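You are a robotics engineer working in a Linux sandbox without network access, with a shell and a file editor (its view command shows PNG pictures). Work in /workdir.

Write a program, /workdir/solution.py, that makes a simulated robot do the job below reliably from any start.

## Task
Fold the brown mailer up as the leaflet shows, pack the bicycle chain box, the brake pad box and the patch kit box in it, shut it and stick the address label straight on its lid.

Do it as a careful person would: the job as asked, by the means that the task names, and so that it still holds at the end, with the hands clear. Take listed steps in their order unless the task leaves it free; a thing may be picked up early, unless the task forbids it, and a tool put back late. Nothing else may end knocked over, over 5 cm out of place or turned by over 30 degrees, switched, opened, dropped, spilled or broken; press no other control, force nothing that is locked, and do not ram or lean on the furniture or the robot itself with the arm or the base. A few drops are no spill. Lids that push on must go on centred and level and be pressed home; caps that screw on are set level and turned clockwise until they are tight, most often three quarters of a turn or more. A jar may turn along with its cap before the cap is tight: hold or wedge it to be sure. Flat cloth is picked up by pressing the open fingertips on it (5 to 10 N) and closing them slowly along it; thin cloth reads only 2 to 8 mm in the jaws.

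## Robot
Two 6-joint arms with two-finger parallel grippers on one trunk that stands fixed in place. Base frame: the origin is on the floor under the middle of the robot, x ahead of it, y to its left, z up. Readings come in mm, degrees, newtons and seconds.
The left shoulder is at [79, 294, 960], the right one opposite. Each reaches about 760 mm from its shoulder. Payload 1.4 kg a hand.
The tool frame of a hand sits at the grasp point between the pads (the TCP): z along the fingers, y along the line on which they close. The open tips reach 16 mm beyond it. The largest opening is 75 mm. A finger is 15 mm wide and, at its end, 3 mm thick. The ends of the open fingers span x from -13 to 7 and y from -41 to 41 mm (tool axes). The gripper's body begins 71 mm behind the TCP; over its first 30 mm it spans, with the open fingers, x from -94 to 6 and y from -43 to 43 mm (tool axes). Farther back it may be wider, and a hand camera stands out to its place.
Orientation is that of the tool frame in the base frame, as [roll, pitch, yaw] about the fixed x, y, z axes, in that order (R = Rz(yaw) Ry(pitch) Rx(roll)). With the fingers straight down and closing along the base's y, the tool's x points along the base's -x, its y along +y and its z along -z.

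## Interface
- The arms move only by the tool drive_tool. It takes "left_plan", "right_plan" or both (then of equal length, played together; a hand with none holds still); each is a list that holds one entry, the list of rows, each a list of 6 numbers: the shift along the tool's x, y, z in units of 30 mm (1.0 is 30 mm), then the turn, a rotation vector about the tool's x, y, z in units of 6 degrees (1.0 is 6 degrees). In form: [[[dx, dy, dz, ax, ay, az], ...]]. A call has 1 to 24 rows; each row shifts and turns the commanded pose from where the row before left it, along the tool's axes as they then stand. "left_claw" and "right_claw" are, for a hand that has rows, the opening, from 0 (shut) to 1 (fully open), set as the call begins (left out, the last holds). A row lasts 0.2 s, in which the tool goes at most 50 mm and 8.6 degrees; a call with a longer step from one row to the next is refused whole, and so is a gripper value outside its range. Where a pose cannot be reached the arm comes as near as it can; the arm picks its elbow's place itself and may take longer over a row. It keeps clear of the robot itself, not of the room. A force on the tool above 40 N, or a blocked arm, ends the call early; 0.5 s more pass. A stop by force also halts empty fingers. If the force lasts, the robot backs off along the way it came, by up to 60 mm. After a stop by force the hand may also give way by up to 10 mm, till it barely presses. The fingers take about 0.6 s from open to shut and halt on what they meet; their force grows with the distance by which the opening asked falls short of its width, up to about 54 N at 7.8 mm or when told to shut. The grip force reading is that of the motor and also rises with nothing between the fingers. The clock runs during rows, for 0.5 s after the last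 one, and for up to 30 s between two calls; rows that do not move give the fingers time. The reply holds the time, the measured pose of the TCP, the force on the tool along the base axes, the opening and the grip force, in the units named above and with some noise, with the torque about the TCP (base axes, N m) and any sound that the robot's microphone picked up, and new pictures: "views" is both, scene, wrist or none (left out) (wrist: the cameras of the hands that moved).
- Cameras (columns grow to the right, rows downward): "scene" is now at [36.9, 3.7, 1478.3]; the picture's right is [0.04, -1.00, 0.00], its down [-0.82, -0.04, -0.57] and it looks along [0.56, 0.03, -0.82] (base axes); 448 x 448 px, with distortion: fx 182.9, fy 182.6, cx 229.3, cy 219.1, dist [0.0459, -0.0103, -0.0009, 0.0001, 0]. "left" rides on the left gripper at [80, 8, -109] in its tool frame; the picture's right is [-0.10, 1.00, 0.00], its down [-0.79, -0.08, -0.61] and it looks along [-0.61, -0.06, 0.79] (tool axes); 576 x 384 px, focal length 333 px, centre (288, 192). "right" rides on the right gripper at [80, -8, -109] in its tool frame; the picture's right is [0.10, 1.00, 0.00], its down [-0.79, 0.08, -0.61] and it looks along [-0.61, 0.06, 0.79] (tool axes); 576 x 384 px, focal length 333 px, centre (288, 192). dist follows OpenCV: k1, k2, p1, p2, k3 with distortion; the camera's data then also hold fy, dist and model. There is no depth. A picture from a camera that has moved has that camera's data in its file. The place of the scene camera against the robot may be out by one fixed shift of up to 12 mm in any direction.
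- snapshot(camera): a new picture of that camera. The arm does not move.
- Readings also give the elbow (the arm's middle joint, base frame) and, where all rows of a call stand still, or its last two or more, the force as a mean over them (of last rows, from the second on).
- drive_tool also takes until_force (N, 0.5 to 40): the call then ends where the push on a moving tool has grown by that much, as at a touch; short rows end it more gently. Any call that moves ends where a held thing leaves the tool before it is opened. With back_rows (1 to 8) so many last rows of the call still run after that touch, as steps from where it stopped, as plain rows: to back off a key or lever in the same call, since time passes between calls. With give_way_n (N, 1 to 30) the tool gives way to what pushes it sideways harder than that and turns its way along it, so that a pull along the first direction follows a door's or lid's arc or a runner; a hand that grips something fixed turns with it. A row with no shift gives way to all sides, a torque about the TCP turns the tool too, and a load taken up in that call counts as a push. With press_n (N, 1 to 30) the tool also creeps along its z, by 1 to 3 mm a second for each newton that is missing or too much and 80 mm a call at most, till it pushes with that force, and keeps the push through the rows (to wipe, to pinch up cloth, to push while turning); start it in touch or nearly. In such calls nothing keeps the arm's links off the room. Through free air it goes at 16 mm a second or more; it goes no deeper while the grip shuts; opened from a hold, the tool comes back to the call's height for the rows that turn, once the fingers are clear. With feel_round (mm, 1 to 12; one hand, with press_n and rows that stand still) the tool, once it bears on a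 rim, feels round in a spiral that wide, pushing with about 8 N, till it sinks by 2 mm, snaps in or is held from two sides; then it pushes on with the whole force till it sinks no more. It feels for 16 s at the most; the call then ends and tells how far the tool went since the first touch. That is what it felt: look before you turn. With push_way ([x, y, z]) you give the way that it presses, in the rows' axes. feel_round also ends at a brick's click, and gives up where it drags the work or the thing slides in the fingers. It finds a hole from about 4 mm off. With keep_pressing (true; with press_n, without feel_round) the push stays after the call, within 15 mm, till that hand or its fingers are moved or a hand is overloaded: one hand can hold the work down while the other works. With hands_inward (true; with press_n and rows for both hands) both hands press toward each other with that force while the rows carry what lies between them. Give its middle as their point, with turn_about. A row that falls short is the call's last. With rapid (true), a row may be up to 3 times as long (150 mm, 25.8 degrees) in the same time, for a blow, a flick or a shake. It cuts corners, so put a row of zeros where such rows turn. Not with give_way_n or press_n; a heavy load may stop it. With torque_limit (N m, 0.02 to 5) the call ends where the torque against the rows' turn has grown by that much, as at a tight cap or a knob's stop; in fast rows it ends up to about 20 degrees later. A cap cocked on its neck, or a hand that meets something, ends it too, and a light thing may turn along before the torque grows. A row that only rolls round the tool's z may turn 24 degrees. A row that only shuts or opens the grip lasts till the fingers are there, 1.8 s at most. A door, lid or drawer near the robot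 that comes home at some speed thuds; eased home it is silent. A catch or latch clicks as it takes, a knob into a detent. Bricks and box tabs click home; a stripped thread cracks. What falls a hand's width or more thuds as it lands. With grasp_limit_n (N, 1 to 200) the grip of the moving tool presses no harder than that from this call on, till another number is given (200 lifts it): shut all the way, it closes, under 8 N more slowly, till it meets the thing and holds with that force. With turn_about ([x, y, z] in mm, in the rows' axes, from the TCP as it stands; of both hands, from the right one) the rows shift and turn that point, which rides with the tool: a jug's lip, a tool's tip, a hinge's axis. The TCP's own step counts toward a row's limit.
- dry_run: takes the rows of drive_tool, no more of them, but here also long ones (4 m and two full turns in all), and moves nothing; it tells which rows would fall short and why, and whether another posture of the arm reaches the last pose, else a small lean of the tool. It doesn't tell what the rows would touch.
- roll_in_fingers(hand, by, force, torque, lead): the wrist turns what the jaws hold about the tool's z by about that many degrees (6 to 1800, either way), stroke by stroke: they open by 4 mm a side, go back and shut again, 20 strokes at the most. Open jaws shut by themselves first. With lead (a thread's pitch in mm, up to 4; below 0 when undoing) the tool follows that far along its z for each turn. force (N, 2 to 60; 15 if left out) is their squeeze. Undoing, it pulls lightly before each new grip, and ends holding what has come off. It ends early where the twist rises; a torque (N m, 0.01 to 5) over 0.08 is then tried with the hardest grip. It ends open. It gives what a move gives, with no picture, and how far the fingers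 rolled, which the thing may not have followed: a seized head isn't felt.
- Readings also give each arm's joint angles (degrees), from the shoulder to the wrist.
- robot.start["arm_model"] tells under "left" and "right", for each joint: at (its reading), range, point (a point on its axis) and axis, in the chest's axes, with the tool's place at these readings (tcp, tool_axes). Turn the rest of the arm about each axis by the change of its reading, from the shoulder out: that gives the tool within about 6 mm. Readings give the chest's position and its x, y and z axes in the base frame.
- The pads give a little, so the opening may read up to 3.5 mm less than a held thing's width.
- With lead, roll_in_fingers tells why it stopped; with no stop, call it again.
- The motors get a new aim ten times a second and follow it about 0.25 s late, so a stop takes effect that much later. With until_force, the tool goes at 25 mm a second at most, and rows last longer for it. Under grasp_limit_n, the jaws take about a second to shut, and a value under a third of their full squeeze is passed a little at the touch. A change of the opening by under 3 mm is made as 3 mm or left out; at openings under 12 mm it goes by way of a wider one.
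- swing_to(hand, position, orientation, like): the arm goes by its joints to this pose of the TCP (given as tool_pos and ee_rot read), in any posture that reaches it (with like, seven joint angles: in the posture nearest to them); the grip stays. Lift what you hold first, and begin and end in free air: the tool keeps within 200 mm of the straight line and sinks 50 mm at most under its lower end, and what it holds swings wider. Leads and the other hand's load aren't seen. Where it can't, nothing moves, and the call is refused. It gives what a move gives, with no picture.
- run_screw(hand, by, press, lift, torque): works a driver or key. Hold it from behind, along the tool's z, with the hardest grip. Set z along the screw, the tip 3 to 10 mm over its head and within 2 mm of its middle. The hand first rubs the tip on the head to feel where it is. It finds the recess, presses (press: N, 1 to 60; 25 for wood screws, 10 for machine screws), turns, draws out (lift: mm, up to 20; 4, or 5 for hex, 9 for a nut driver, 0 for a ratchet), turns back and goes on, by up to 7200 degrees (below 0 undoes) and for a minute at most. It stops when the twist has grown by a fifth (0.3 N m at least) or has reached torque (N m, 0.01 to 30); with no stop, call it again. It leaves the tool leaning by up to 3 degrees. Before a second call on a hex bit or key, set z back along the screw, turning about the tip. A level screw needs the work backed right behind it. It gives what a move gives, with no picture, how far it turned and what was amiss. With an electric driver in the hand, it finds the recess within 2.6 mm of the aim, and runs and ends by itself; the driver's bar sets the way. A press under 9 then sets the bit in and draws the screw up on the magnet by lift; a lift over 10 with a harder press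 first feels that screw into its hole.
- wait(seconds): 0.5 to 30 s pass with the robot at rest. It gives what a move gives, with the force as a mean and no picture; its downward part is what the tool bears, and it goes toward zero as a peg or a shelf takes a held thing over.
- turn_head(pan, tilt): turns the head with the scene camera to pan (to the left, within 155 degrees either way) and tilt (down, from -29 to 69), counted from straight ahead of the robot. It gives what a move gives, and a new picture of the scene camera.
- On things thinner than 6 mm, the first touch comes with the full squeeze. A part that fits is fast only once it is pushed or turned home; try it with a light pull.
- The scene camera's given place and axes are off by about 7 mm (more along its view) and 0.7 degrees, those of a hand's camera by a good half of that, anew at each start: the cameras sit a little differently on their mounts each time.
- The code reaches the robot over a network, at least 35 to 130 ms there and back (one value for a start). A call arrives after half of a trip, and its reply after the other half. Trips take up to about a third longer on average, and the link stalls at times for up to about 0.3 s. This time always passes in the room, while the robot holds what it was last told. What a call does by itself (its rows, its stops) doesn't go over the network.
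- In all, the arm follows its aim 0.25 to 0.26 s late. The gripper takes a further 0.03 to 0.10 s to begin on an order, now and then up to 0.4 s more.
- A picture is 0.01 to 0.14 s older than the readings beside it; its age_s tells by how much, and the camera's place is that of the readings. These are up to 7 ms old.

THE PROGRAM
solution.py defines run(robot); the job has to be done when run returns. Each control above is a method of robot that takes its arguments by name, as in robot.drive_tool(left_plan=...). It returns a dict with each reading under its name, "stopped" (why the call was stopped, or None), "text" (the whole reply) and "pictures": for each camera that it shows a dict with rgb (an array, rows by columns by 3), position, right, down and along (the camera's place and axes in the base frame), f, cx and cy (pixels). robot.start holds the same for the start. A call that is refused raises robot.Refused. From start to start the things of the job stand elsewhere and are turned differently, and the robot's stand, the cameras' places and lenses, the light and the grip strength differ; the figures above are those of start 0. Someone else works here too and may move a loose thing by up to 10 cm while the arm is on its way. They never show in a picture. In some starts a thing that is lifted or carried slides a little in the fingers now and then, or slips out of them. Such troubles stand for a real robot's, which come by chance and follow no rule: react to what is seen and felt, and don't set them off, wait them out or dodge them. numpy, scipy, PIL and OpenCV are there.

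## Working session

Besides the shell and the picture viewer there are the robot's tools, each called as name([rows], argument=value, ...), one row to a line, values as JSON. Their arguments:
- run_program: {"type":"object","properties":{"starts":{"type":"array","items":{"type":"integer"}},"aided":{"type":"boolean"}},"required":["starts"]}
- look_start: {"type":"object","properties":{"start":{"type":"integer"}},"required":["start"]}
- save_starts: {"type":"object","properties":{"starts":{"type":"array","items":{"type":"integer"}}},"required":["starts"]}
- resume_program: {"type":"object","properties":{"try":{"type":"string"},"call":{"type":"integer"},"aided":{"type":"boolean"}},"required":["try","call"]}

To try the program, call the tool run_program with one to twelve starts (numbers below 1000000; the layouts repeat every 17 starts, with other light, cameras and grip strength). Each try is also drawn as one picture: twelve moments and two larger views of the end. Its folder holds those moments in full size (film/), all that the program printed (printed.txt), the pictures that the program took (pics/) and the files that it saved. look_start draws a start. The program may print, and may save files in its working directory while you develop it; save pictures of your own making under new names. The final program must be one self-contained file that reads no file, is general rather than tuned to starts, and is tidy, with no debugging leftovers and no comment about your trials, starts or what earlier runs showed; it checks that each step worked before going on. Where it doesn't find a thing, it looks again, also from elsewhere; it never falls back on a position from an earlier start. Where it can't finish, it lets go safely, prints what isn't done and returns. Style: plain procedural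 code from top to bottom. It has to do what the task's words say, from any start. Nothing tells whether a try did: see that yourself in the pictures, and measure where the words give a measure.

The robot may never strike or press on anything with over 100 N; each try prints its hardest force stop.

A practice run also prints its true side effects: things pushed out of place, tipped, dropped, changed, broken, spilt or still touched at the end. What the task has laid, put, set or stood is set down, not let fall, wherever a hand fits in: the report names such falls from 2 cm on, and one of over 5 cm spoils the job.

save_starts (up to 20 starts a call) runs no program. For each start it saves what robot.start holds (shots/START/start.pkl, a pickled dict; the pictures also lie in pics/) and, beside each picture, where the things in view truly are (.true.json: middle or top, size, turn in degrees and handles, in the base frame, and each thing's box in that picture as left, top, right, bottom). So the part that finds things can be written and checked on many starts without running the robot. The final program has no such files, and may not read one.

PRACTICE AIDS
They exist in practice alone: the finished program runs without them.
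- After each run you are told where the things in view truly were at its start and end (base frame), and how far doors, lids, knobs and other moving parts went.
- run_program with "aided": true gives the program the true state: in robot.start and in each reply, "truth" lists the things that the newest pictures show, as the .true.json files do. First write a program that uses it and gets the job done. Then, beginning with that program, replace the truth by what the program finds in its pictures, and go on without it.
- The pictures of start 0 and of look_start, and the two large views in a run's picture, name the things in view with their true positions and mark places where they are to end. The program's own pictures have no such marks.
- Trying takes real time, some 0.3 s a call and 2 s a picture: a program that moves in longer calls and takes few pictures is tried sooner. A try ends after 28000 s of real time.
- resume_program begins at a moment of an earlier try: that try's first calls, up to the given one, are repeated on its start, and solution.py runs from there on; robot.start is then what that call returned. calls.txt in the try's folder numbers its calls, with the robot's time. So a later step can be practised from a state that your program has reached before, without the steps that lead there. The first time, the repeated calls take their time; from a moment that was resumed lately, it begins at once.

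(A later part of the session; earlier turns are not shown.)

```bash
cd /workdir && cat final/d_looking.py final/j_main.py final/i_label.py
```

```text
#: Looking. One Kalman filter holds the errors of both hands and of the scene camera, and the mailer's place
PARTS = {'left': slice(0, 15), 'right': slice(15, 30), 'scene': slice(30, 36)}
PLACE = slice(36, 39)
HAND_DOUBT = [.6, .8, .8, 2.5, 2.5, 2.5, .4, .4, .4, 5, 5, 6, 5, 4, 3]
WALL_STATES = ((0, 0, 0), (0, 8, 14), (30, 35, 20), (52, 50, 45), (65, 65, 70), (90, 83, 97))
def begin(robot):
    S.update(robot=robot, read=robot.start, clicks=0, things={}, packed=[], seated=[], labelled=False, held={}, carried={}, place=None, table=np.array([250., -450, 500]), angles=dict.fromkeys(NAMES, 0.))
    S['error'] = {name: np.zeros(part.stop-part.start) for name, part in PARTS.items()}
    S['doubt'] = np.diag(np.square(HAND_DOUBT*2+[.7, .7, .7, 8, 8, 10]+[50, 50, 20.]))
    S['command'] = {hand: read_pose(hand) for hand in HANDS}
    S['load'] = {hand: np.zeros((0, 3)) for hand in HANDS}
def camera_pose(shot, error):
    """The true axes and place of the camera that took a shot, given its errors."""
    if shot['camera'] == 'scene': return np.array([shot['right'], shot['down'], shot['along']]).T@turn(error[:3]), shot['position']+error[3:]
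    p, R = truly(shot['camera'], shot['arms'][shot['camera']][0], error); eye, axes = CAMERA_MOUNT[shot['camera']]
    return R@axes@turn(error[6:9]), p+R@(eye+error[9:12])
def shoot(camera):
    picture = S['robot'].snapshot(camera=camera)['pictures'][camera]
    return dict(picture, camera=camera, arms={hand: (read_pose(hand), width_of(hand)) for hand in HANDS})
def view_of(shot):
    parts = [part for hand, (pose, width) in shot['arms'].items() for part in arm_parts(hand, truly(hand, pose), width)]
    return make_view(shot, *camera_pose(shot, S['error'][shot['camera']]), parts)
def observe(views, place, angles, place_doubt, angle_doubt, spans=(9, 6, 4, 3), least=.6):
    """Fits the mailer, starting from place and angles, and takes a good fit into the filter. Returns the share found and the samples."""
    doubt = S['doubt'].copy(); jump = place-S['place']; jump[2] = wrap(jump[2])
    doubt[PLACE, PLACE] += np.diag(np.square(place_doubt)+(norm(jump[:2]) > 8)*jump**2)
    slopes = np.zeros((20+6*len(views), 39)); slopes[:3, PLACE] = np.eye(3); noise = [1e-3]*3+[max(angle_doubt[name], .01) for name in NAMES]
    for i, view in enumerate(views):
        error = S['error'][view['camera']]; noise += [.02]*3+[.1]*3 if view['camera'] == 'scene' else [.3]*3+[.8]*3
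        for j, e in enumerate(np.eye(len(error))):
            R, eye = camera_pose(view, error+.05*e); slopes[20+6*i:26+6*i, PARTS[view['camera']].start+j] = np.r_[turn_of(view['R'].T@R), eye-view['eye']]/.05
    prior = slopes@doubt@slopes.T+np.diag(np.square(noise)); rest = np.r_[[angles[name] for name in NAMES], np.zeros(6*len(views))]; mean = np.r_[place-jump, rest]
    x, covariance, share, count = fit_mailer(views, np.r_[place, rest], mean, prior, spans)
    if share >= least:
        gain = doubt@slopes.T@np.linalg.inv(prior); change = gain@(x-mean); S['doubt'] = doubt+gain@(covariance-prior)@gain.T
        S['place'] = np.array([x[0], x[1], wrap(x[2]+90)-90]); S['angles'] = dict(zip(NAMES, x[3:20]))
        for name, part in PARTS.items(): S['error'][name] = S['error'][name]+change[part]
    return share, count
def doubts(fold, tilt=0.): return {**dict.fromkeys(NAMES, fold), 'floor': tilt}
def scene_view(): return view_of(shoot('scene'))
def find_mailer():
    """Searches the whole table for the mailer with the scene camera, the hands out of the way."""
    for aside in (0, 1, 2):
        for hand in HANDS:
            if aside: travel(hand, moved(PARK[hand], np.array([-20*aside, 25*aside*SIDE[hand], 50*aside])))
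            else: park(hand)
        view = scene_view(); S['table'] = table_edges(view); front, right, left = S['table']
        trials = [(x, y, yaw) for x in np.arange(front+60, front+330, 45) for y in np.arange(right+200, left-150, 45) for yaw in range(-260, 90, 20)]
        scores = np.array([likeness([view], trial, S['angles']) for trial in trials])
        places = [search_place([view], trials[i], S['angles'], (16, 8, 4, 2)) for i in np.argsort(-scores)[:8]]
        S['place'] = max(places, key=lambda place: likeness([view], place, S['angles']))
        share = observe([view], S['place'], S['angles'], (40, 40, 20), doubts(.5), least=.35)[0]; LOG('found', S['place'], S['table'], share)
        if share >= .35: return
    require(False, 'the mailer was not found')
def viewpoint(hand, target, yaw, pitch, roll, distance):
    """A pose whose camera sees the target beside the fingers. The hand leans more where it must to reach."""
    options = []
    for more in (0, 5, 10, 15, 20, 25, 30, -5, -10, -15, -20):
        R = rot_z(-SIDE[hand]*yaw)@rot_y(-pitch-more)@rot_x(SIDE[hand]*roll)@DOWN
        p = target-R@(unit([-.42, 0, .9])*distance+CAMERA_MOUNT[hand][0]); options.append((np.array([p[0], p[1], max(p[2], target[2]+60)]), R))
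    blocks = fixed_blocks()
    return max(options, key=lambda pose: min(reach(hand, pose), 6, distance_to(blocks, *beads(hand, pose, 75))/5))
def fit_camera_mount(hand, shots):
    """Finds where a camera sits on its hand from where it sees the fingertips."""
    tips = [(shot, find_tips(shot, hand, shot['arms'][hand][1])) for shot in shots]; tips = [(shot, found) for shot, found in tips if found is not None]; eye, R = CAMERA_MOUNT[hand]
    def misses(x):
        seen = [project(dict(shot, R=R@turn(x[:3]), eye=eye+x[3:]), tip_corners(shot['arms'][hand][1]))-found for shot, found in tips]
        return np.r_[np.ravel(seen)/.8, x/HAND_DOUBT[6:12]]
    fit = least_squares(misses, np.zeros(6), loss='soft_l1'); part = slice(PARTS[hand].start+6, PARTS[hand].start+12)
    S['error'][hand][6:12] = fit.x; S['doubt'][part, part] = np.linalg.inv(fit.jac.T@fit.jac); LOG('mount', hand, [int(shot['arms'][hand][1]) for shot, found in tips], fit.x, abs(fit.fun).max())
def calibrate():
    """Learns each arm's errors from pictures of the flat blank in varied postures."""
    shots = []
    for hand in HANDS:
        for yaw, pitch, roll, distance, claw in ((0, 5, 0, 350, 75), (75, 5, 0, 330, 0), (10, 15, -30, 330, 75), (45, 25, 15, 320, 0), (0, 35, 0, 260, 75), (0, 20, -42, 250, 0), (90, 35, 10, 270, 40)):
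            travel(hand, viewpoint(hand, spot(hand, (0, 15, 0)), yaw, pitch, roll, distance)); grip(hand, claw, 3); shots.append(shoot(hand))
        park(hand); fit_camera_mount(hand, [shot for shot in shots if shot['camera'] == hand])
    doubt = S['doubt'].copy(); first = S['place']; shots.append(shoot('scene'))
    for _ in range(2):
        S['doubt'] = doubt.copy(); S['place'] = first; good = []
        for shot in shots:
            view = view_of(shot)
            for steps in ((), (8, 4, 2), (32, 16, 8, 4, 2)):
                place = search_place([view], S['place'], S['angles'], steps)
                if observe([view], place, dict.fromkeys(NAMES, 0.), (.1, .1, .05), doubts(.3), (20, 14, 9, 6, 4, 3), .72)[0] >= .72:
                    good.append(shot['camera'])
                    break
    LOG('errors', len(good), *S['error'].values(), S['place'])
    require(min(good.count(hand) for hand in HANDS) >= 3, 'the cameras could not be calibrated on the blank')
def read_mailer(views, expected):
    """Searches place and fold angles in the views, starting from what was seen last and from what is expected now."""
    expected = {**S['angles'], **expected}; names = [name for name in NAMES if name != 'floor' or expected['floor'] > 1]; starts = []
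    for angles in (expected, S['angles']):
        place = search_place(views, S['place'], angles, (32, 16, 8, 4, 2)); starts.append((likeness(views, place, angles), place, angles))
    _, place, angles = max(starts, key=lambda start: start[0])
    for hand in HANDS:
        trials = [angles]+[{**angles, hand+' outer': outer, hand+' top': top, hand+' inner': inner} for outer, top, inner in WALL_STATES]
        angles = max(trials, key=lambda trial: likeness(views, place, trial)+3*(trial is angles))
    for offsets in (np.arange(-120, 121, 12), np.array([-8, -4, 4, 8])):
        angles = search_angles(views, place, angles, expected, names, offsets); place = search_place(views, place, angles, (4, 2, 1))
    return observe(views, place, angles, (10, 10, 5), {**doubts(6., 6.*('floor' in names)), 'lid': 3})[0]
def look(expected=None, hands=HANDS):
    """Measures the mailer with the cameras of these hands; expected names the fold angles that should have changed."""
    for attempt in range(3):
        before = S['angles']; S['angles'] = {**before, **(expected or {})}; shots = []
        for hand in hands:
            travel(hand, viewpoint(hand, spot(hand, (0, 15, 40)), 50-25*attempt, 12, 0, 340), 0); shots.append(shoot(hand))
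            park(hand)
        S['angles'] = before; aimed = S['place']; share = read_mailer([view_of(shot) for shot in shots], expected or {}); LOG('look', share)
        if share >= .6 and norm((S['place']-aimed)[:2]) < 60: return
        if share >= .6: expected = None
        elif len(hands) == 2: find_mailer()
    require(False, 'the mailer could not be measured')
def sight(hand):
    """Checks from close by that the mailer still lies where it was seen, and refines where the hand is against it."""
    view = view_of(shoot(hand)); poses = panel_poses(S['place'], S['angles']); inside = view['card'][silhouette(view, poses) > 0]
    share, count = observe([view], S['place'], S['angles'], (1, 1, .5), doubts(2., 2.*(S['angles']['floor'] > 1)), (12, 9, 6, 4, 3), .65); LOG('sight', hand, share, count)
    require(share > .3 or count < 40 or (inside < 0).mean() < .15, 'the mailer is not where it was seen')
def table_grid(z, round_place=None):
    front, right, left = S['table']
    if round_place is None: return grid(np.arange(front-10, front+470, 4.), np.arange(right, left-10, 4.), z)
    return grid(*[round_place[i]+np.arange(-150, 151, 4.) for i in (0, 1)], z)
def spot_thing(name, view, round_place=None):
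    if name == 'label': return spot_label(view, LABEL_SIZE, table_grid(LABEL_HEIGHT, round_place))
    return spot_box(view, *BOXES[name], TABLE, table_grid(TABLE+15, round_place))
def nearer_hand(place): return 'left' if place[1] > 40 else 'right'
def keep_thing(name, place): S['things'][name] = np.array([place[0], place[1], wrap(place[2]+90, 180)-90])
def find_things(names):
    """Finds the boxes or the label roughly, from more and more places until all are seen well."""
    park(*HANDS); best = dict.fromkeys(names, .33); sweeps = [(hand, (x, y*SIDE[hand], TABLE)) for x, y in ((400, 360), (540, 300), (340, 200), (560, 100), (520, 440)) for hand in HANDS]
    for hand, target in [('scene', None), ('left', None), ('right', None)]+sweeps:
        unsure = [name for name in names if best[name] < (.7 if name == 'label' else .58)]
        if not unsure: return
        if target: travel(hand, viewpoint(hand, np.array(target), 0, 5, 0, 380), 0)
        view = view_of(shoot(hand))
        for name in unsure:
            place, share = spot_thing(name, view)
            if share > best[name]: best[name] = share; keep_thing(name, place)
        if target: park(hand)
        LOG('things', hand, list(best.values()))
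    require(min(best.values()) > .33, 'not found: '+', '.join(name for name in names if best[name] <= .33))
def look_at(hand, name):
    """Measures a box or the label from close by."""
    for attempt, (yaw, distance) in enumerate(((0, 290), (25, 330), (0, 310), (-25, 330))):
        if attempt == 2: find_things([name])
        place = S['things'][name]; height = LABEL_HEIGHT if name == 'label' else TABLE+15; heading = -SIDE[hand]*atan(place[1]-300*SIDE[hand], place[0]-60)
        travel(hand, viewpoint(hand, np.array([*place[:2], height]), heading+yaw, 15 if name == 'label' else 0, 0, distance), 0)
        seen, share = spot_thing(name, view_of(shoot(hand)), place); LOG('look at', name, seen, share)
        if share > .4: keep_thing(name, seen)
        if share > (.75 if name == 'label' else .6): return S['things'][name]
    require(False, 'the '+name+' could not be measured')
#: The job
def choose_stages():
    """The places at which the mailer is worked on."""
    front = S['table'][0]
    S['stages'] = {'flat': np.array([max(400, front+120), 70, -80.]), 'stood': np.array([385, 35, -67.]), 'over': np.array([408, 70, -66.]), 'work': np.array([418, 88, -90.])}
    S['open mailer'] = [block(S['stages']['work'], (186, 108, 58)), block(S['stages']['work'], (250, 10, 200), offset=52)]
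def next_step():
    """The first thing that is still to do, as its description, a function and its arguments; None when all is done."""
    angles = S['angles']; unlocked = [hand for hand in HANDS[::-1] if not locked(hand)]
    for name in in_the_way() if unlocked else []: return 'moving the '+name+' aside', clear_away, name
    if len(unlocked) == 2:
        if max(angles['front'], angles['back']) < 25: return 'raising the front and back walls', raise_walls
        if angles['back'] < 68: return 'folding the back wall', fold_back
        if angles['front'] < 70: return 'folding the front wall', fold_front
    for hand in unlocked:
        if open_ears(hand): return 'folding the '+hand+' ears', fold_ears, hand
    for hand in unlocked: return 'folding the '+hand+' side wall', fold_side, hand
    for hand in HANDS:
        if hand not in S['seated']: return 'seating the '+hand+' side wall', seat_side, hand
    for name in BOXES:
        if name not in S['packed']: return 'packing the '+name, pack, name
    if angles['lid'] < 80:
        for hand in HANDS[::-1]:
            if angles[hand+' wing'] < 80: return 'folding the '+hand+' wing', fold_wing, hand
        if angles['tuck'] < 35: return 'bending the tuck flap', bend_tuck
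        return 'shutting the lid', shut_lid
    if not S['labelled']: return 'sticking the label on', stick_label
def let_go():
    """Frees both hands from whatever they touch and moves them out of the way."""
    for hand in HANDS:
        if norm(pose_of(hand)[0]-PARK[hand][0]) > 30 and tip_of(hand)[2] < TABLE+200:
            open_hand(hand, min(75, width_of(hand)+14)); away = backed(aim_of(hand), 50)
            if reach(hand, away) > 0: go(hand, away, step=12)
    S['held'].clear(); park(*HANDS)
def prepare(robot):
    begin(robot); park(*HANDS); S['read'] = robot.turn_head(pan=0, tilt=58)
    find_mailer(); calibrate(); find_things([*BOXES, 'label']); look_at('right', 'label'); park('right'); choose_stages()
def work(last=None):
    tries = {}
    while step := next_step():
        what, action, *arguments = step; tries[what] = tries.get(what, 0)+1; LOG('STEP', what)
        if last and what.startswith(last): return
        require(tries[what] <= D.get('tries', 5), what+' did not succeed')
        try: action(*arguments)
        except (RuntimeError, S['robot'].Refused) as trouble:
            print('Trouble while '+what+':', trouble); LOG('TROUBLE', trouble); let_go(); look()
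def run(robot):
    prepare(robot); work()
#: The label
def at_label(place, height, pitch, ahead=0.):
    """The jaws above and below the near edge of a label that lies at this place, the fingers pitched down."""
    flat = rot_z(place[2]); fingers = flat@[0, cos(pitch), -sin(pitch)]; R = np.array([flat[:, 0], cross(fingers, flat[:, 0]), fingers]).T
    return with_tip(np.array([place[0], place[1], height])+(ahead-17)*flat[:, 1], R)
def take_label():
    """Pinches the label where it juts from its dispenser and rocks it until it comes off."""
    hand = 'right'; place = look_at(hand, 'label'); blocks = fixed_blocks()[:4]+mailer_blocks()
    def room(pitch): return min(min(reach(hand, pose), distance_to(blocks, *beads(hand, pose, 34))/2) for pose in (at_label(place, LABEL_HEIGHT, pitch, ahead) for ahead in (0, -35)))
    pitch = max((28, 34, 40, 46, 52), key=lambda pitch: min(room(pitch), 6)); ready = at_label(place, LABEL_HEIGHT, pitch, -35); pose = at_label(place, LABEL_HEIGHT, pitch); LOG('pitch', pitch, room(pitch))
    travel(hand, moved(ready, 25*Z), 36); go(hand, ready); settle(hand, ready); LOG('@ready', hand); go(hand, moved(pose, sag(hand)), step=10, rest=1); settle(hand, pose)
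    grip(hand, 0, 6, grasp_limit_n=20); tip = tip_of(hand); R = pose_of(hand)[1]; axis = unit(cross(Z, R[:, 0]))
    for a in (10, -10, 14, -14, 18, -18, 22, -22):
        rolled = turn(axis*a)@R; go(hand, pushing(hand, with_tip(tip, rolled), 3*Z), step=5, twist=4, rest=2, claw=0, grasp_limit_n=200)
        short = turn_of(rolled@pose_of(hand)[1].T)@axis*np.sign(a); LOG('rock', a, short)
        if short < 2: break
    go(hand, with_tip(tip+25*Z, R), with_tip(tip+60*Z, R), step=10)
def stick_label():
    hand = 'right'; take_label()
    def laying(hang, pitch, back=0.): return at_label([*spot(hand, (20, 1.5, 0))[:2], S['place'][2]], TABLE+56+46*sin(hang), pitch, 47-46*cos(hang)-back)
    travel(hand, moved(laying(31, 25), 40*Z)); go(hand, moved(laying(31, 25), 10*Z)); settle(hand, moved(laying(31, 25), 10*Z)); offset = sag(hand)*[1, 1, .6]
    travel('left', viewpoint('left', spot(hand, (20, 0, 70)), 75, 15, 0, 290), 0); LOG('@held', 'left'); LOG('@held', hand)
    for hang, pitch in ((31, 25), (24, 24), (16, 23), (9, 22), (5, 22)): go(hand, moved(laying(hang, pitch), offset), step=4, rest=1)
    press('left', np.array([-5, 16, 56]), leaning('left', 0, 12, 0), 12); relax(hand); grip(hand, 8, 3)
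    track(hand, *[laying(8, 22, back) for back in (8, 16, 26, 40)], step=4, rest=1, limit=6); go(hand, moved(aim_of(hand), 50*Z)); park(hand); release('left'); park('left'); look(); S['labelled'] = True
```

```bash
cd /workdir && cat final/e_walls.py final/f_sides.py
```

```text
#: Holding the mailer down and moving it
TIP_EDGE = np.array([5, 0, 16.])
CREASES = {'front': np.array([0, -49.2, 1.5]), 'back': np.array([0, 49.2, 1.5]), 'side': np.array([88.4, 0, 1.5])}
def rising(wall, a):
    """The direction in which a wall points when it is folded up by a."""
    return {'front': -Y, 'back': Y, 'side': X}[wall]*cos(a)+Z*sin(a)
def expect(angles): S['angles'] = {**S['angles'], **angles}
def press(hand, point, R, force, tip=TIP, height=45):
    """Holds the mailer down at a point with the shut fingertips."""
    travel(hand, put(hand, point+height*Z, R, tip), 0); sight(hand); pose = put(hand, point, R, tip)
    go(hand, moved(pose, 8*Z), pose, pushing(hand, pose, -force*Z, tip), step=8, rest=1); S['held'][hand] = pose
def release(hand, height=50):
    pose = S['held'].pop(hand); go(hand, pose, moved(pose, height*Z), step=12)
def hold_flap(hand): press(hand, np.array([114, 12, 3]), facing(hand, (-.533, .308, -.788), (-.5, -.866, 0)), 28, height=25)
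def hold_floor(hand): press(hand, np.array([21, -3, 3]), leaning(hand, 90, 35, 7), 22)
def slide(goal, force=8.):
    """Drags the mailer toward a place, at most 35 degrees round, with a fingertip of each hand."""
    start = S['place']; change = (goal-start)*1.12; change[2] = np.clip(wrap(goal[2]-start[2])*1.12, -35, 35); change[:2] *= min(1, 150/(norm(change[:2])+1))
    across = 125*X if S['angles']['back'] > 20 else rot_z(-start[2]-change[2]/2)@(-105*Y)
    def touch(hand, share, R):
        place = start+change*share
        return with_tip(np.array([*place[:2], TABLE+CARD])-SIDE[hand]*rot_z(place[2])@across, R)
    blocks = fixed_blocks()+box_blocks(); turned = {}
    for hand in HANDS:
        options = [turn([-SIDE[hand]*out, -near, 0])@rot_z(-SIDE[hand]*yaw)@DOWN for near in (0, 12, 24, 36) for out in (15, 25) for yaw in (90, 60, 30)]
        turned[hand] = max(options, key=lambda R: min(min(reach(hand, touch(hand, share, R)), 7, distance_to(blocks, *beads(hand, moved(touch(hand, share, R), 30*Z), 0))/4) for share in (0, .5, 1)))
        travel(hand, moved(touch(hand, 0, turned[hand]), 45*Z), 0)
    sight('left'); count = int((norm(change[:2])+2.2*abs(change[2]))/10)+2; paths = {}
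    for hand, R in turned.items():
        def dragging(share, pull):
            ahead = touch(hand, share+.5, R)[0]-touch(hand, share-.5, R)[0]
            return pushing(hand, touch(hand, share, R), force*(.55*pull*unit(ahead)*min(1, norm(ahead)/10)-Z))
        poses = [moved(touch(hand, 0, R), z*Z) for z in (35, 25, 16, 8, 0)]+[dragging(0, 0)]*3+[dragging(share, 1) for share in np.linspace(0, 1, count)]
        poses += [dragging(1, 1), dragging(1, 0)]+[moved(touch(hand, 1, R), z*Z) for z in (0, 10, 25, 45)]
        rows = [reading_for(hand, pose) for pose in poses]; paths[hand] = [row for a, b in zip([S['command'][hand]]+rows, rows) for row in (between(a, b, .5), b)]
    drive(paths); S['place'] = start+change/1.12; park(*HANDS); look()
def misplaced(goal, distance=14, angle=4): return norm((S['place']-goal)[:2]) > distance or abs(wrap(S['place'][2]-goal[2])) > angle
def bring_to(goal, distance=14, angle=4):
    for _ in range(8):
        if not misplaced(goal, distance, angle): return
        slide(goal)
    require(not misplaced(goal, 2*distance, 2*angle), 'the mailer could not be moved to a place to work on it')
#: The front and back walls. Card springs back by two fifths, so each crease is bent far past square
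def tip_up():
    """With the back wall held down, lifts the front edge by friction so that the floor stays tilted."""
    hand = 'right'; force = 7.5; pivot = np.array([62, 49.2, 0])
    press('left', np.array([28, 96, 3]), facing('left', (-.761, -.204, -.616), X), 22, TIP_EDGE)
    R = facing(hand, (0, sin(6.5), -cos(6.5)), X); tip = finger(hand, R, 50, -Y)
    def arc(a, r): return put(hand, pivot+r*rising('front', a), R, tip)
    def push(a, r, inward, up): return pushing(hand, arc(a, r), way(hand, -inward*(rising('front', a)+.2*X)+up*rising('front', a+90)), tip)
    def radius(): return norm((got(hand, tip)-pivot)[1:])
    travel(hand, moved(arc(0, 162), 35*Z), 50); sight(hand)
    go(hand, moved(arc(0, 162), 6*Z), push(0, 162, 0, -2), step=8, rest=1)
    go(hand, push(0, 155, 1, -2), push(0, 155, .6*force, -2), step=6, rest=1)
    go(hand, push(0, radius(), force, -2), step=6, rest=1)
    for a in range(6, 47, 8): go(hand, push(a, radius(), force, 1.5 if a > 8 else .7), step=5)
    LOG('@tipped', hand, tip); pause(2); r = radius()
    go(hand, *[push(46-22*share, r, force*(1-share), 1.5*(1-share)) for share in (.25, .5, .75, 1)], arc(24, r+22), step=6)
    look({'floor': 24}, (hand,))
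def wall_hand(hand, along, slant): return facing(hand, -cos(slant)*along-sin(slant)*X, cos(slant)*X-sin(slant)*along)
def on_wall(hand, wall, a, out, up, slant):
    """The pose that pinches a wall folded by a, this far out to the side and up from its crease."""
    sideways = np.interp(a, [120, 160], [0, -25]); edge = cos(sideways)*X+sin(sideways)*rising(wall, a+90); along = rising(wall, a)
    return put(hand, CREASES[wall]+85*X+(out-85)*edge+up*along, facing(hand, -cos(slant)*along-sin(slant)*edge, cos(slant)*edge-sin(slant)*along))
def bend_pinched(hand, wall, hold, first, most, force, places):
    """Bends a pinched wall to the angle most and eases it back, moving the mailer through the two places meanwhile."""
    def bent(a, down): return pushing(hand, on_wall(hand, wall, a, *hold), -down*Z)
    def angle():
        normal = pose_of(hand)[1][:, 1]@axes_for(hand)
        return atan(-normal@rising(wall, 0), normal[2]) % 180
    start = S['place']; path = []; a = most
    for share in np.linspace(0, 1, 11):
        S['place'] = start+(places[0]-start)*min(1, 1.6*share); path.append(bent(first+(most-first)*share, force*share**2))
    go(hand, *path, twist=5, rest=1)
    for _ in range(3):
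        if abs(most-angle()) > 1.5: a += most-angle(); go(hand, bent(a, force), rest=1)
    LOG('@bent', hand, angle()); pause(3); path = []
    for share in np.linspace(0, 1, 8):
        S['place'] = places[0]+(places[1]-places[0])*max(0, 2*share-1); path.append(bent(a+(.585*most+2-a)*min(1, 1.3*share), 0))
    go(hand, *path, rest=1); relax(hand); grip(hand, 30, 3); withdraw(hand, 70)
def raise_walls():
    """Tilts the floor up, takes the front wall and stands the mailer on its back wall, which bends both creases."""
    bring_to(S['stages']['flat']); tip_up(); hand = 'right'; tilt = S['angles']['floor']
    require(tilt > 14, 'the front edge did not stay up')
    def carrying(a, wall=None):
        along = rising('front', np.interp(a, [20, 55, 90, 112], [45, 66, 92, 112]) if wall is None else wall)
        return put(hand, CREASES['back']+55*X+98.4*rising('front', a)+28*along, wall_hand(hand, along, 35))
    def taking(): return put(hand, CREASES['back']+55*X+126.4*rising('front', tilt), wall_hand(hand, rising('front', 48), 35))
    travel(hand, backed(taking(), 70), 40); sight(hand); go(hand, taking(), step=12); settle(hand, taking()); grip(hand, 0, 5)
    track(hand, *[carrying(a) for a in (22, 34, 46, 58, 70, 80, 90, 98, 105, 105)]); LOG('@stood', hand); pause(3)
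    ease(hand, *[carrying(a) for a in (95, 80, 66)], step=12); expect({'floor': 66})
    release('left', 20); go('left', put('left', (110, 96, 80), aim_of('left')[1], TIP_EDGE)); park('left')
    go(hand, *[carrying(a, 70) for a in (50, 35, 20, 10, 5)], step=12); S['place'] = S['stages']['stood']; expect({'floor': 0})
    go(hand, carrying(5, 70), carrying(0, 70), step=8, twist=3, rest=1)
    bend_pinched(hand, 'front', (55, 28, 35), 70, 85, 4, [S['place']]*2); expect({'front': 47, 'back': 50}); park(hand); look()
def fold_back():
    """Pinches the back wall by its left ear and bends it over."""
    bring_to(S['stages']['stood'], 35, 9); hand = 'left'; rest = S['angles']['back']; a = max(rest, 52); hold = (97, 42, 57)
    def taking(): return moved(on_wall(hand, 'back', a, *hold), way(hand, 80*(rising('back', rest)-rising('back', a)))*[1, 1, .3])
    travel(hand, backed(taking(), 50), 40); sight(hand); settle(hand, backed(taking(), 50)); track(hand, backed(taking(), 25), taking()); grip(hand, 0, 5)
    bend_pinched(hand, 'back', hold, a, 152, 7, [S['stages']['over'], S['stages']['work']-[2, -4, 6]]); expect({'back': 84}); park(hand); look()
def fold_front():
    """Pushes the front wall over with a fingertip while the other hand holds a side flap."""
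    bring_to(S['stages']['work']); hold_flap('left'); hand = 'right'; R = wall_hand(hand, rising('front', 45), 25); first = min(S['angles']['front']-18, 70)
    def behind(a): return put(hand, CREASES['front']-45*X+46*rising('front', a)-4.5*rising('front', a+90), R)
    travel(hand, backed(behind(first), 50), 0); sight(hand); go(hand, behind(first), step=12)
    track(hand, *[behind(a) for a in np.linspace(first, 151, 9)[1:]]); arrive(hand, behind(151)); LOG('@front', hand); pause(3)
    ease(hand, *[behind(a) for a in np.linspace(151, 85, 6)[1:]], step=10); go(hand, behind(70), backed(behind(70), 50))
    expect({'front': 87, **{hand+' front ear': -13 for hand in HANDS}}); park(hand); release('left', 25); park('left'); look()
#: The ears. Each row of a table gives a fold angle and how the hand leans there
EAR_LEANS = {'back': [(0, 0, 55, 0), (60, 0, 55, 0), (100, -20, 50, 15), (135, -32, 48, 30)], 'front': [(0, -45, 42, 26), (70, -30, 48, 22), (145, -30, 50, 20)]}
def lean_from(table, hand, a):
    angles, *leans = zip(*table)
    return leaning(hand, *[np.interp(a, angles, column) for column in leans])
def fold_ear(hand, wall):
    def behind(a):
        inward = rising(wall, S['angles'][wall]+90); outside = sin(a)*X-cos(a)*inward; R = lean_from(EAR_LEANS[wall], hand, a)
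        return put(hand, CREASES[wall]+85*X+15*rising(wall, S['angles'][wall])+35*(cos(a)*X+sin(a)*inward)+1.5*outside, R, nose(hand, R, -outside))
    first = min(S['angles'][hand+' '+wall+' ear']-25, 20); first = min(first, -36) if first < -10 else first
    travel(hand, backed(behind(first), 55), 0); sight(hand); go(hand, behind(first), step=12)
    go(hand, *[behind(a) for a in np.linspace(first+24, 131, 9)], step=5); track(hand, behind(146)); arrive(hand, behind(146), 2); LOG('@ear', hand); pause(2)
    ease(hand, *[behind(a) for a in (122, 98, 75)], step=10); go(hand, behind(60), backed(behind(60), 55)); expect({hand+' '+wall+' ear': 81})
def open_ears(hand): return [wall for wall in ('back', 'front') if S['angles'][hand+' '+wall+' ear'] < 58]
def fold_ears(hand):
    bring_to(S['stages']['work']); hold_flap(OTHER[hand])
    for wall in open_ears(hand): fold_ear(hand, wall)
    park(hand); release(OTHER[hand], 25); park(OTHER[hand]); look()
#: The side walls: outer wall, top strip and inner wall, whose tab locks in a slot of the floor
ROLL = ((89, 78, 36), (89, 95, 35), (89, 112, 35), (89, 126, 36), (89, 138, 39), (89, 149, 42), (90, 158, 42))
def side_hand(hand, out, near=37): return facing(hand, (-sin(out)*cos(near), sin(near), -cos(out)*cos(near)), (-sin(out)*sin(near), -cos(near), -cos(out)*sin(near)))
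def side_angles(hand): return [S['angles'][hand+' '+part] for part in ('outer', 'top', 'inner')]
def expect_side(hand, *angles): expect(dict(zip([hand+' '+part for part in ('outer', 'top', 'inner')], angles)))
def locked(hand):
    outer, top, inner = side_angles(hand)
    return outer > 82 and top+inner > 160
def catch_side(hand, force=6.):
    """Lifts the flat flap's edge by friction, so that it stays far enough off the table for a fingertip."""
    R = side_hand(hand, 6.5, 32); tip = finger(hand, R, 50, X)+5*X; pivot = np.array([147, -18, 0.])
    def ray(a): return rising('side', a)
    def arc(a, r): return put(hand, pivot+r*ray(a), R, tip)
    def push(a, r, load): return pushing(hand, arc(a, r), way(hand, load), tip)
    def polar():
        x, _, z = got(hand, tip)-pivot
        return atan(z, x), math.hypot(x, z)
    travel(hand, moved(arc(0, 67), 40*Z), 50); sight(hand)
    go(hand, moved(arc(0, 67), 6*Z), push(0, 67, -2*Z), step=8, rest=1)
    go(hand, push(0, 59, -X-2*Z), push(0, 59, -.6*force*X-2*Z), step=6, rest=1)
    go(hand, push(0, polar()[1], -force*X-2*Z), step=6, rest=1)
    for _ in range(10):
        a, r = polar()
        if a > 30: break
        go(hand, push(max(a, 0)+(9 if a < 5 else 13 if a < 20 else 10), r, -force*ray(a+3)+(.7+a/22)*ray(a+90)), step=5)
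    LOG('@caught', hand, tip); pause(1.5)
    go(hand, push(a-8, r, -.7*force*ray(a-8)), push(a-16, r, -.4*force*ray(a-16)), arc(a-22, r), arc(a-26, r+20), put(hand, (235, -18, 60), R, tip), step=7)
    look({hand+' top': 6, hand+' inner': 12}, (hand,))
def edge_of(hand):
    """Where the side flap's free edge is."""
    outer, top, inner = side_angles(hand)
    return CREASES['side']+55.2*rising('side', outer)+6.7*rising('side', outer+top)+53.5*rising('side', outer+top+inner)
def sweep_side(hand):
    """Goes under the lifted edge, raises the flap against the ears and pushes it over them, which breaks the top creases."""
    def at(x, z, out, width=0):
        R = side_hand(hand, out, 30)
        return put(hand, (x, -3, z), R, finger(hand, R, width, -X))
    def arc(r, a, out): return at(88.4+r*cos(a), 1.5+r*sin(a), out)
    travel(hand, at(225, 45, 50), 0); sight(hand); go(hand, at(216, 8, 50), at(197, 8, 50), step=10, rest=1)
    go(hand, arc(104, 14, 50), arc(98, 28, 50), arc(86, 44, 46), arc(76, 60, 38), arc(72, 76, 28), step=7, rest=1); settle(hand, arc(72, 82, 25)); LOG('@raised', hand)
    for x, z, width in ((86, 72, 0), (78, 70, 0), (71, 68, 14), (64, 66, 28), (56, 63, 36)): track(hand, at(x, z, 25, width), at(x, z, 25, width), claw=width, limit=11)
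    LOG('@swept', hand); ease(hand, at(71, 70, 25, 36), at(80, 90, 25, 36), at(90, 125, 25, 36), step=8)
    look({hand+' top': 48, hand+' inner': 5}, (hand,))
def raise_side(hand):
    """Lifts the outer wall with one finger of the open hand, the other finger passing over the inner wall."""
    def under(r, a, out, width=75):
        R = side_hand(hand, out)
        return put(hand, CREASES['side']+r*rising('side', a), R, finger(hand, R, width, X))
    travel(hand, backed(under(72, 3, 50), 75), 75); sight(hand); go(hand, under(72, 3, 50), step=12, rest=1); LOG('@low', hand)
    track(hand, under(60, 3, 50), under(51, 4, 50), limit=8); arrive(hand, under(51, 4, 50), 2, 2, limit=8)
    track(hand, under(49, 14, 50), under(49, 26, 52), under(48, 42, 54), under(48, 58, 56), step=7, limit=10)
    track(hand, under(48, 72, 58), under(48, 83, 58), limit=8); arrive(hand, under(48, 83, 58), 2, 2, limit=8)
    track(hand, under(43, 84, 54, 62), claw=62, rest=1, limit=8); LOG('@up', hand)
def rolling(hand, outer, fold, depth):
    """The pose and opening with one fingertip on the outer wall and one on the inner, depth mm past the top."""
    outside = CREASES['side']+38*rising('side', outer)+3.2*rising('side', outer-90)
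    inside = CREASES['side']+55.2*rising('side', outer)+6.7*rising('side', outer+fold/2)+depth*rising('side', outer+fold)+3.2*rising('side', outer+fold-90)
    outside[2] = min(outside[2], inside[2]); span = inside-outside; width = norm(span)-3.4; R = side_hand(hand, atan(span[2], -span[0]), 40)
    return put(hand, outside+3*Y, R, finger(hand, R, width, X)), width
def roll_side(hand, stages):
    for stage in stages:
        pose, width = rolling(hand, *stage); track(hand, pose, claw=width, rest=1, limit=9)
    LOG('@rolled', hand)
def draw_walls(hand):
    """Presses on both ears of this side and closes the jaws a little, which draws the front and back walls upright."""
    R = leaning(hand, 90, 15, 1); x = 85+27*cos(np.mean([S['angles'][hand+' '+wall+' ear'] for wall in ('front', 'back')]))
    def on_ears(inward, z, force): return pushing(hand, put(hand, (x-inward, 0, z), R), -force*Z)
    release(hand, 65); go(hand, put(hand, (x+10, -5, 90), R)); go(hand, on_ears(0, 70, 0), claw=66, rest=1); settle(hand, on_ears(0, 66, 0))
    go(hand, on_ears(0, 55, 0), on_ears(2, 54, 18), step=7, rest=1); S['held'][hand] = put(hand, (x, 0, 50), R)
    for width, z, inward in ((58, 53, 5), (51, 51, 8), (46, 50, 10)): go(hand, on_ears(inward, z, 18), claw=width, rest=1)
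    LOG('@drawn', hand)
def lock_side(hand):
    """Squeezes the double wall shut and pushes its tab down into the slot. Returns whether the wall closed."""
    pose = rolling(hand, 90, 178, 41)[0]
    for _ in range(3):
        go(hand, pose, claw=0, rest=6, grasp_limit_n=200); LOG('@squeezed', hand); closed = width_of(hand) < 9.6
        if closed: break
        grip(hand, width_of(hand)+3, 3)
    if closed:
        for depth in (4, 8, 10): go(hand, moved(pose, -depth*Z), claw=0, rest=3, grasp_limit_n=8)
    relax(hand); grip(hand, 22, 3, grasp_limit_n=200); LOG('@locked', hand); withdraw(hand, 60)
    return closed
def fold_side(hand):
    holder = OTHER[hand]; bring_to(S['stages']['work'], 25, 7); hold_floor(holder)
    for _ in range(3):
        if edge_of(hand)[2] < 11: catch_side(hand)
    require(edge_of(hand)[2] > 9, 'the side flap did not stay up')
    if sum(side_angles(hand)[1:]) < 45: sweep_side(hand)
    raise_side(hand); roll_side(hand, ROLL[:3])
    if not locked(holder): draw_walls(holder)
    roll_side(hand, ROLL[3:])
    if lock_side(hand): expect_side(hand, 90, 82, 98); expect({hand+' front ear': 90, hand+' back ear': 90})
    else: expect_side(hand, 65, 65, 70)
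    park(hand); release(holder, 70); park(holder); look()
def seat_side(hand):
    """Presses on a double wall's top so that its tab goes fully home."""
    def above(z, force=0): return pushing(hand, put(hand, (84, 0, z), leaning(hand, 90, 0, 10)), -force*Z)
    travel(hand, above(80), 0); sight(hand); go(hand, above(68), rest=1); settle(hand, above(66))
    go(hand, above(60), above(58, 10), above(58, 20), step=6, rest=3); LOG('@seated', hand); go(hand, above(60), above(100), step=10); S['seated'].append(hand); park(hand)
```

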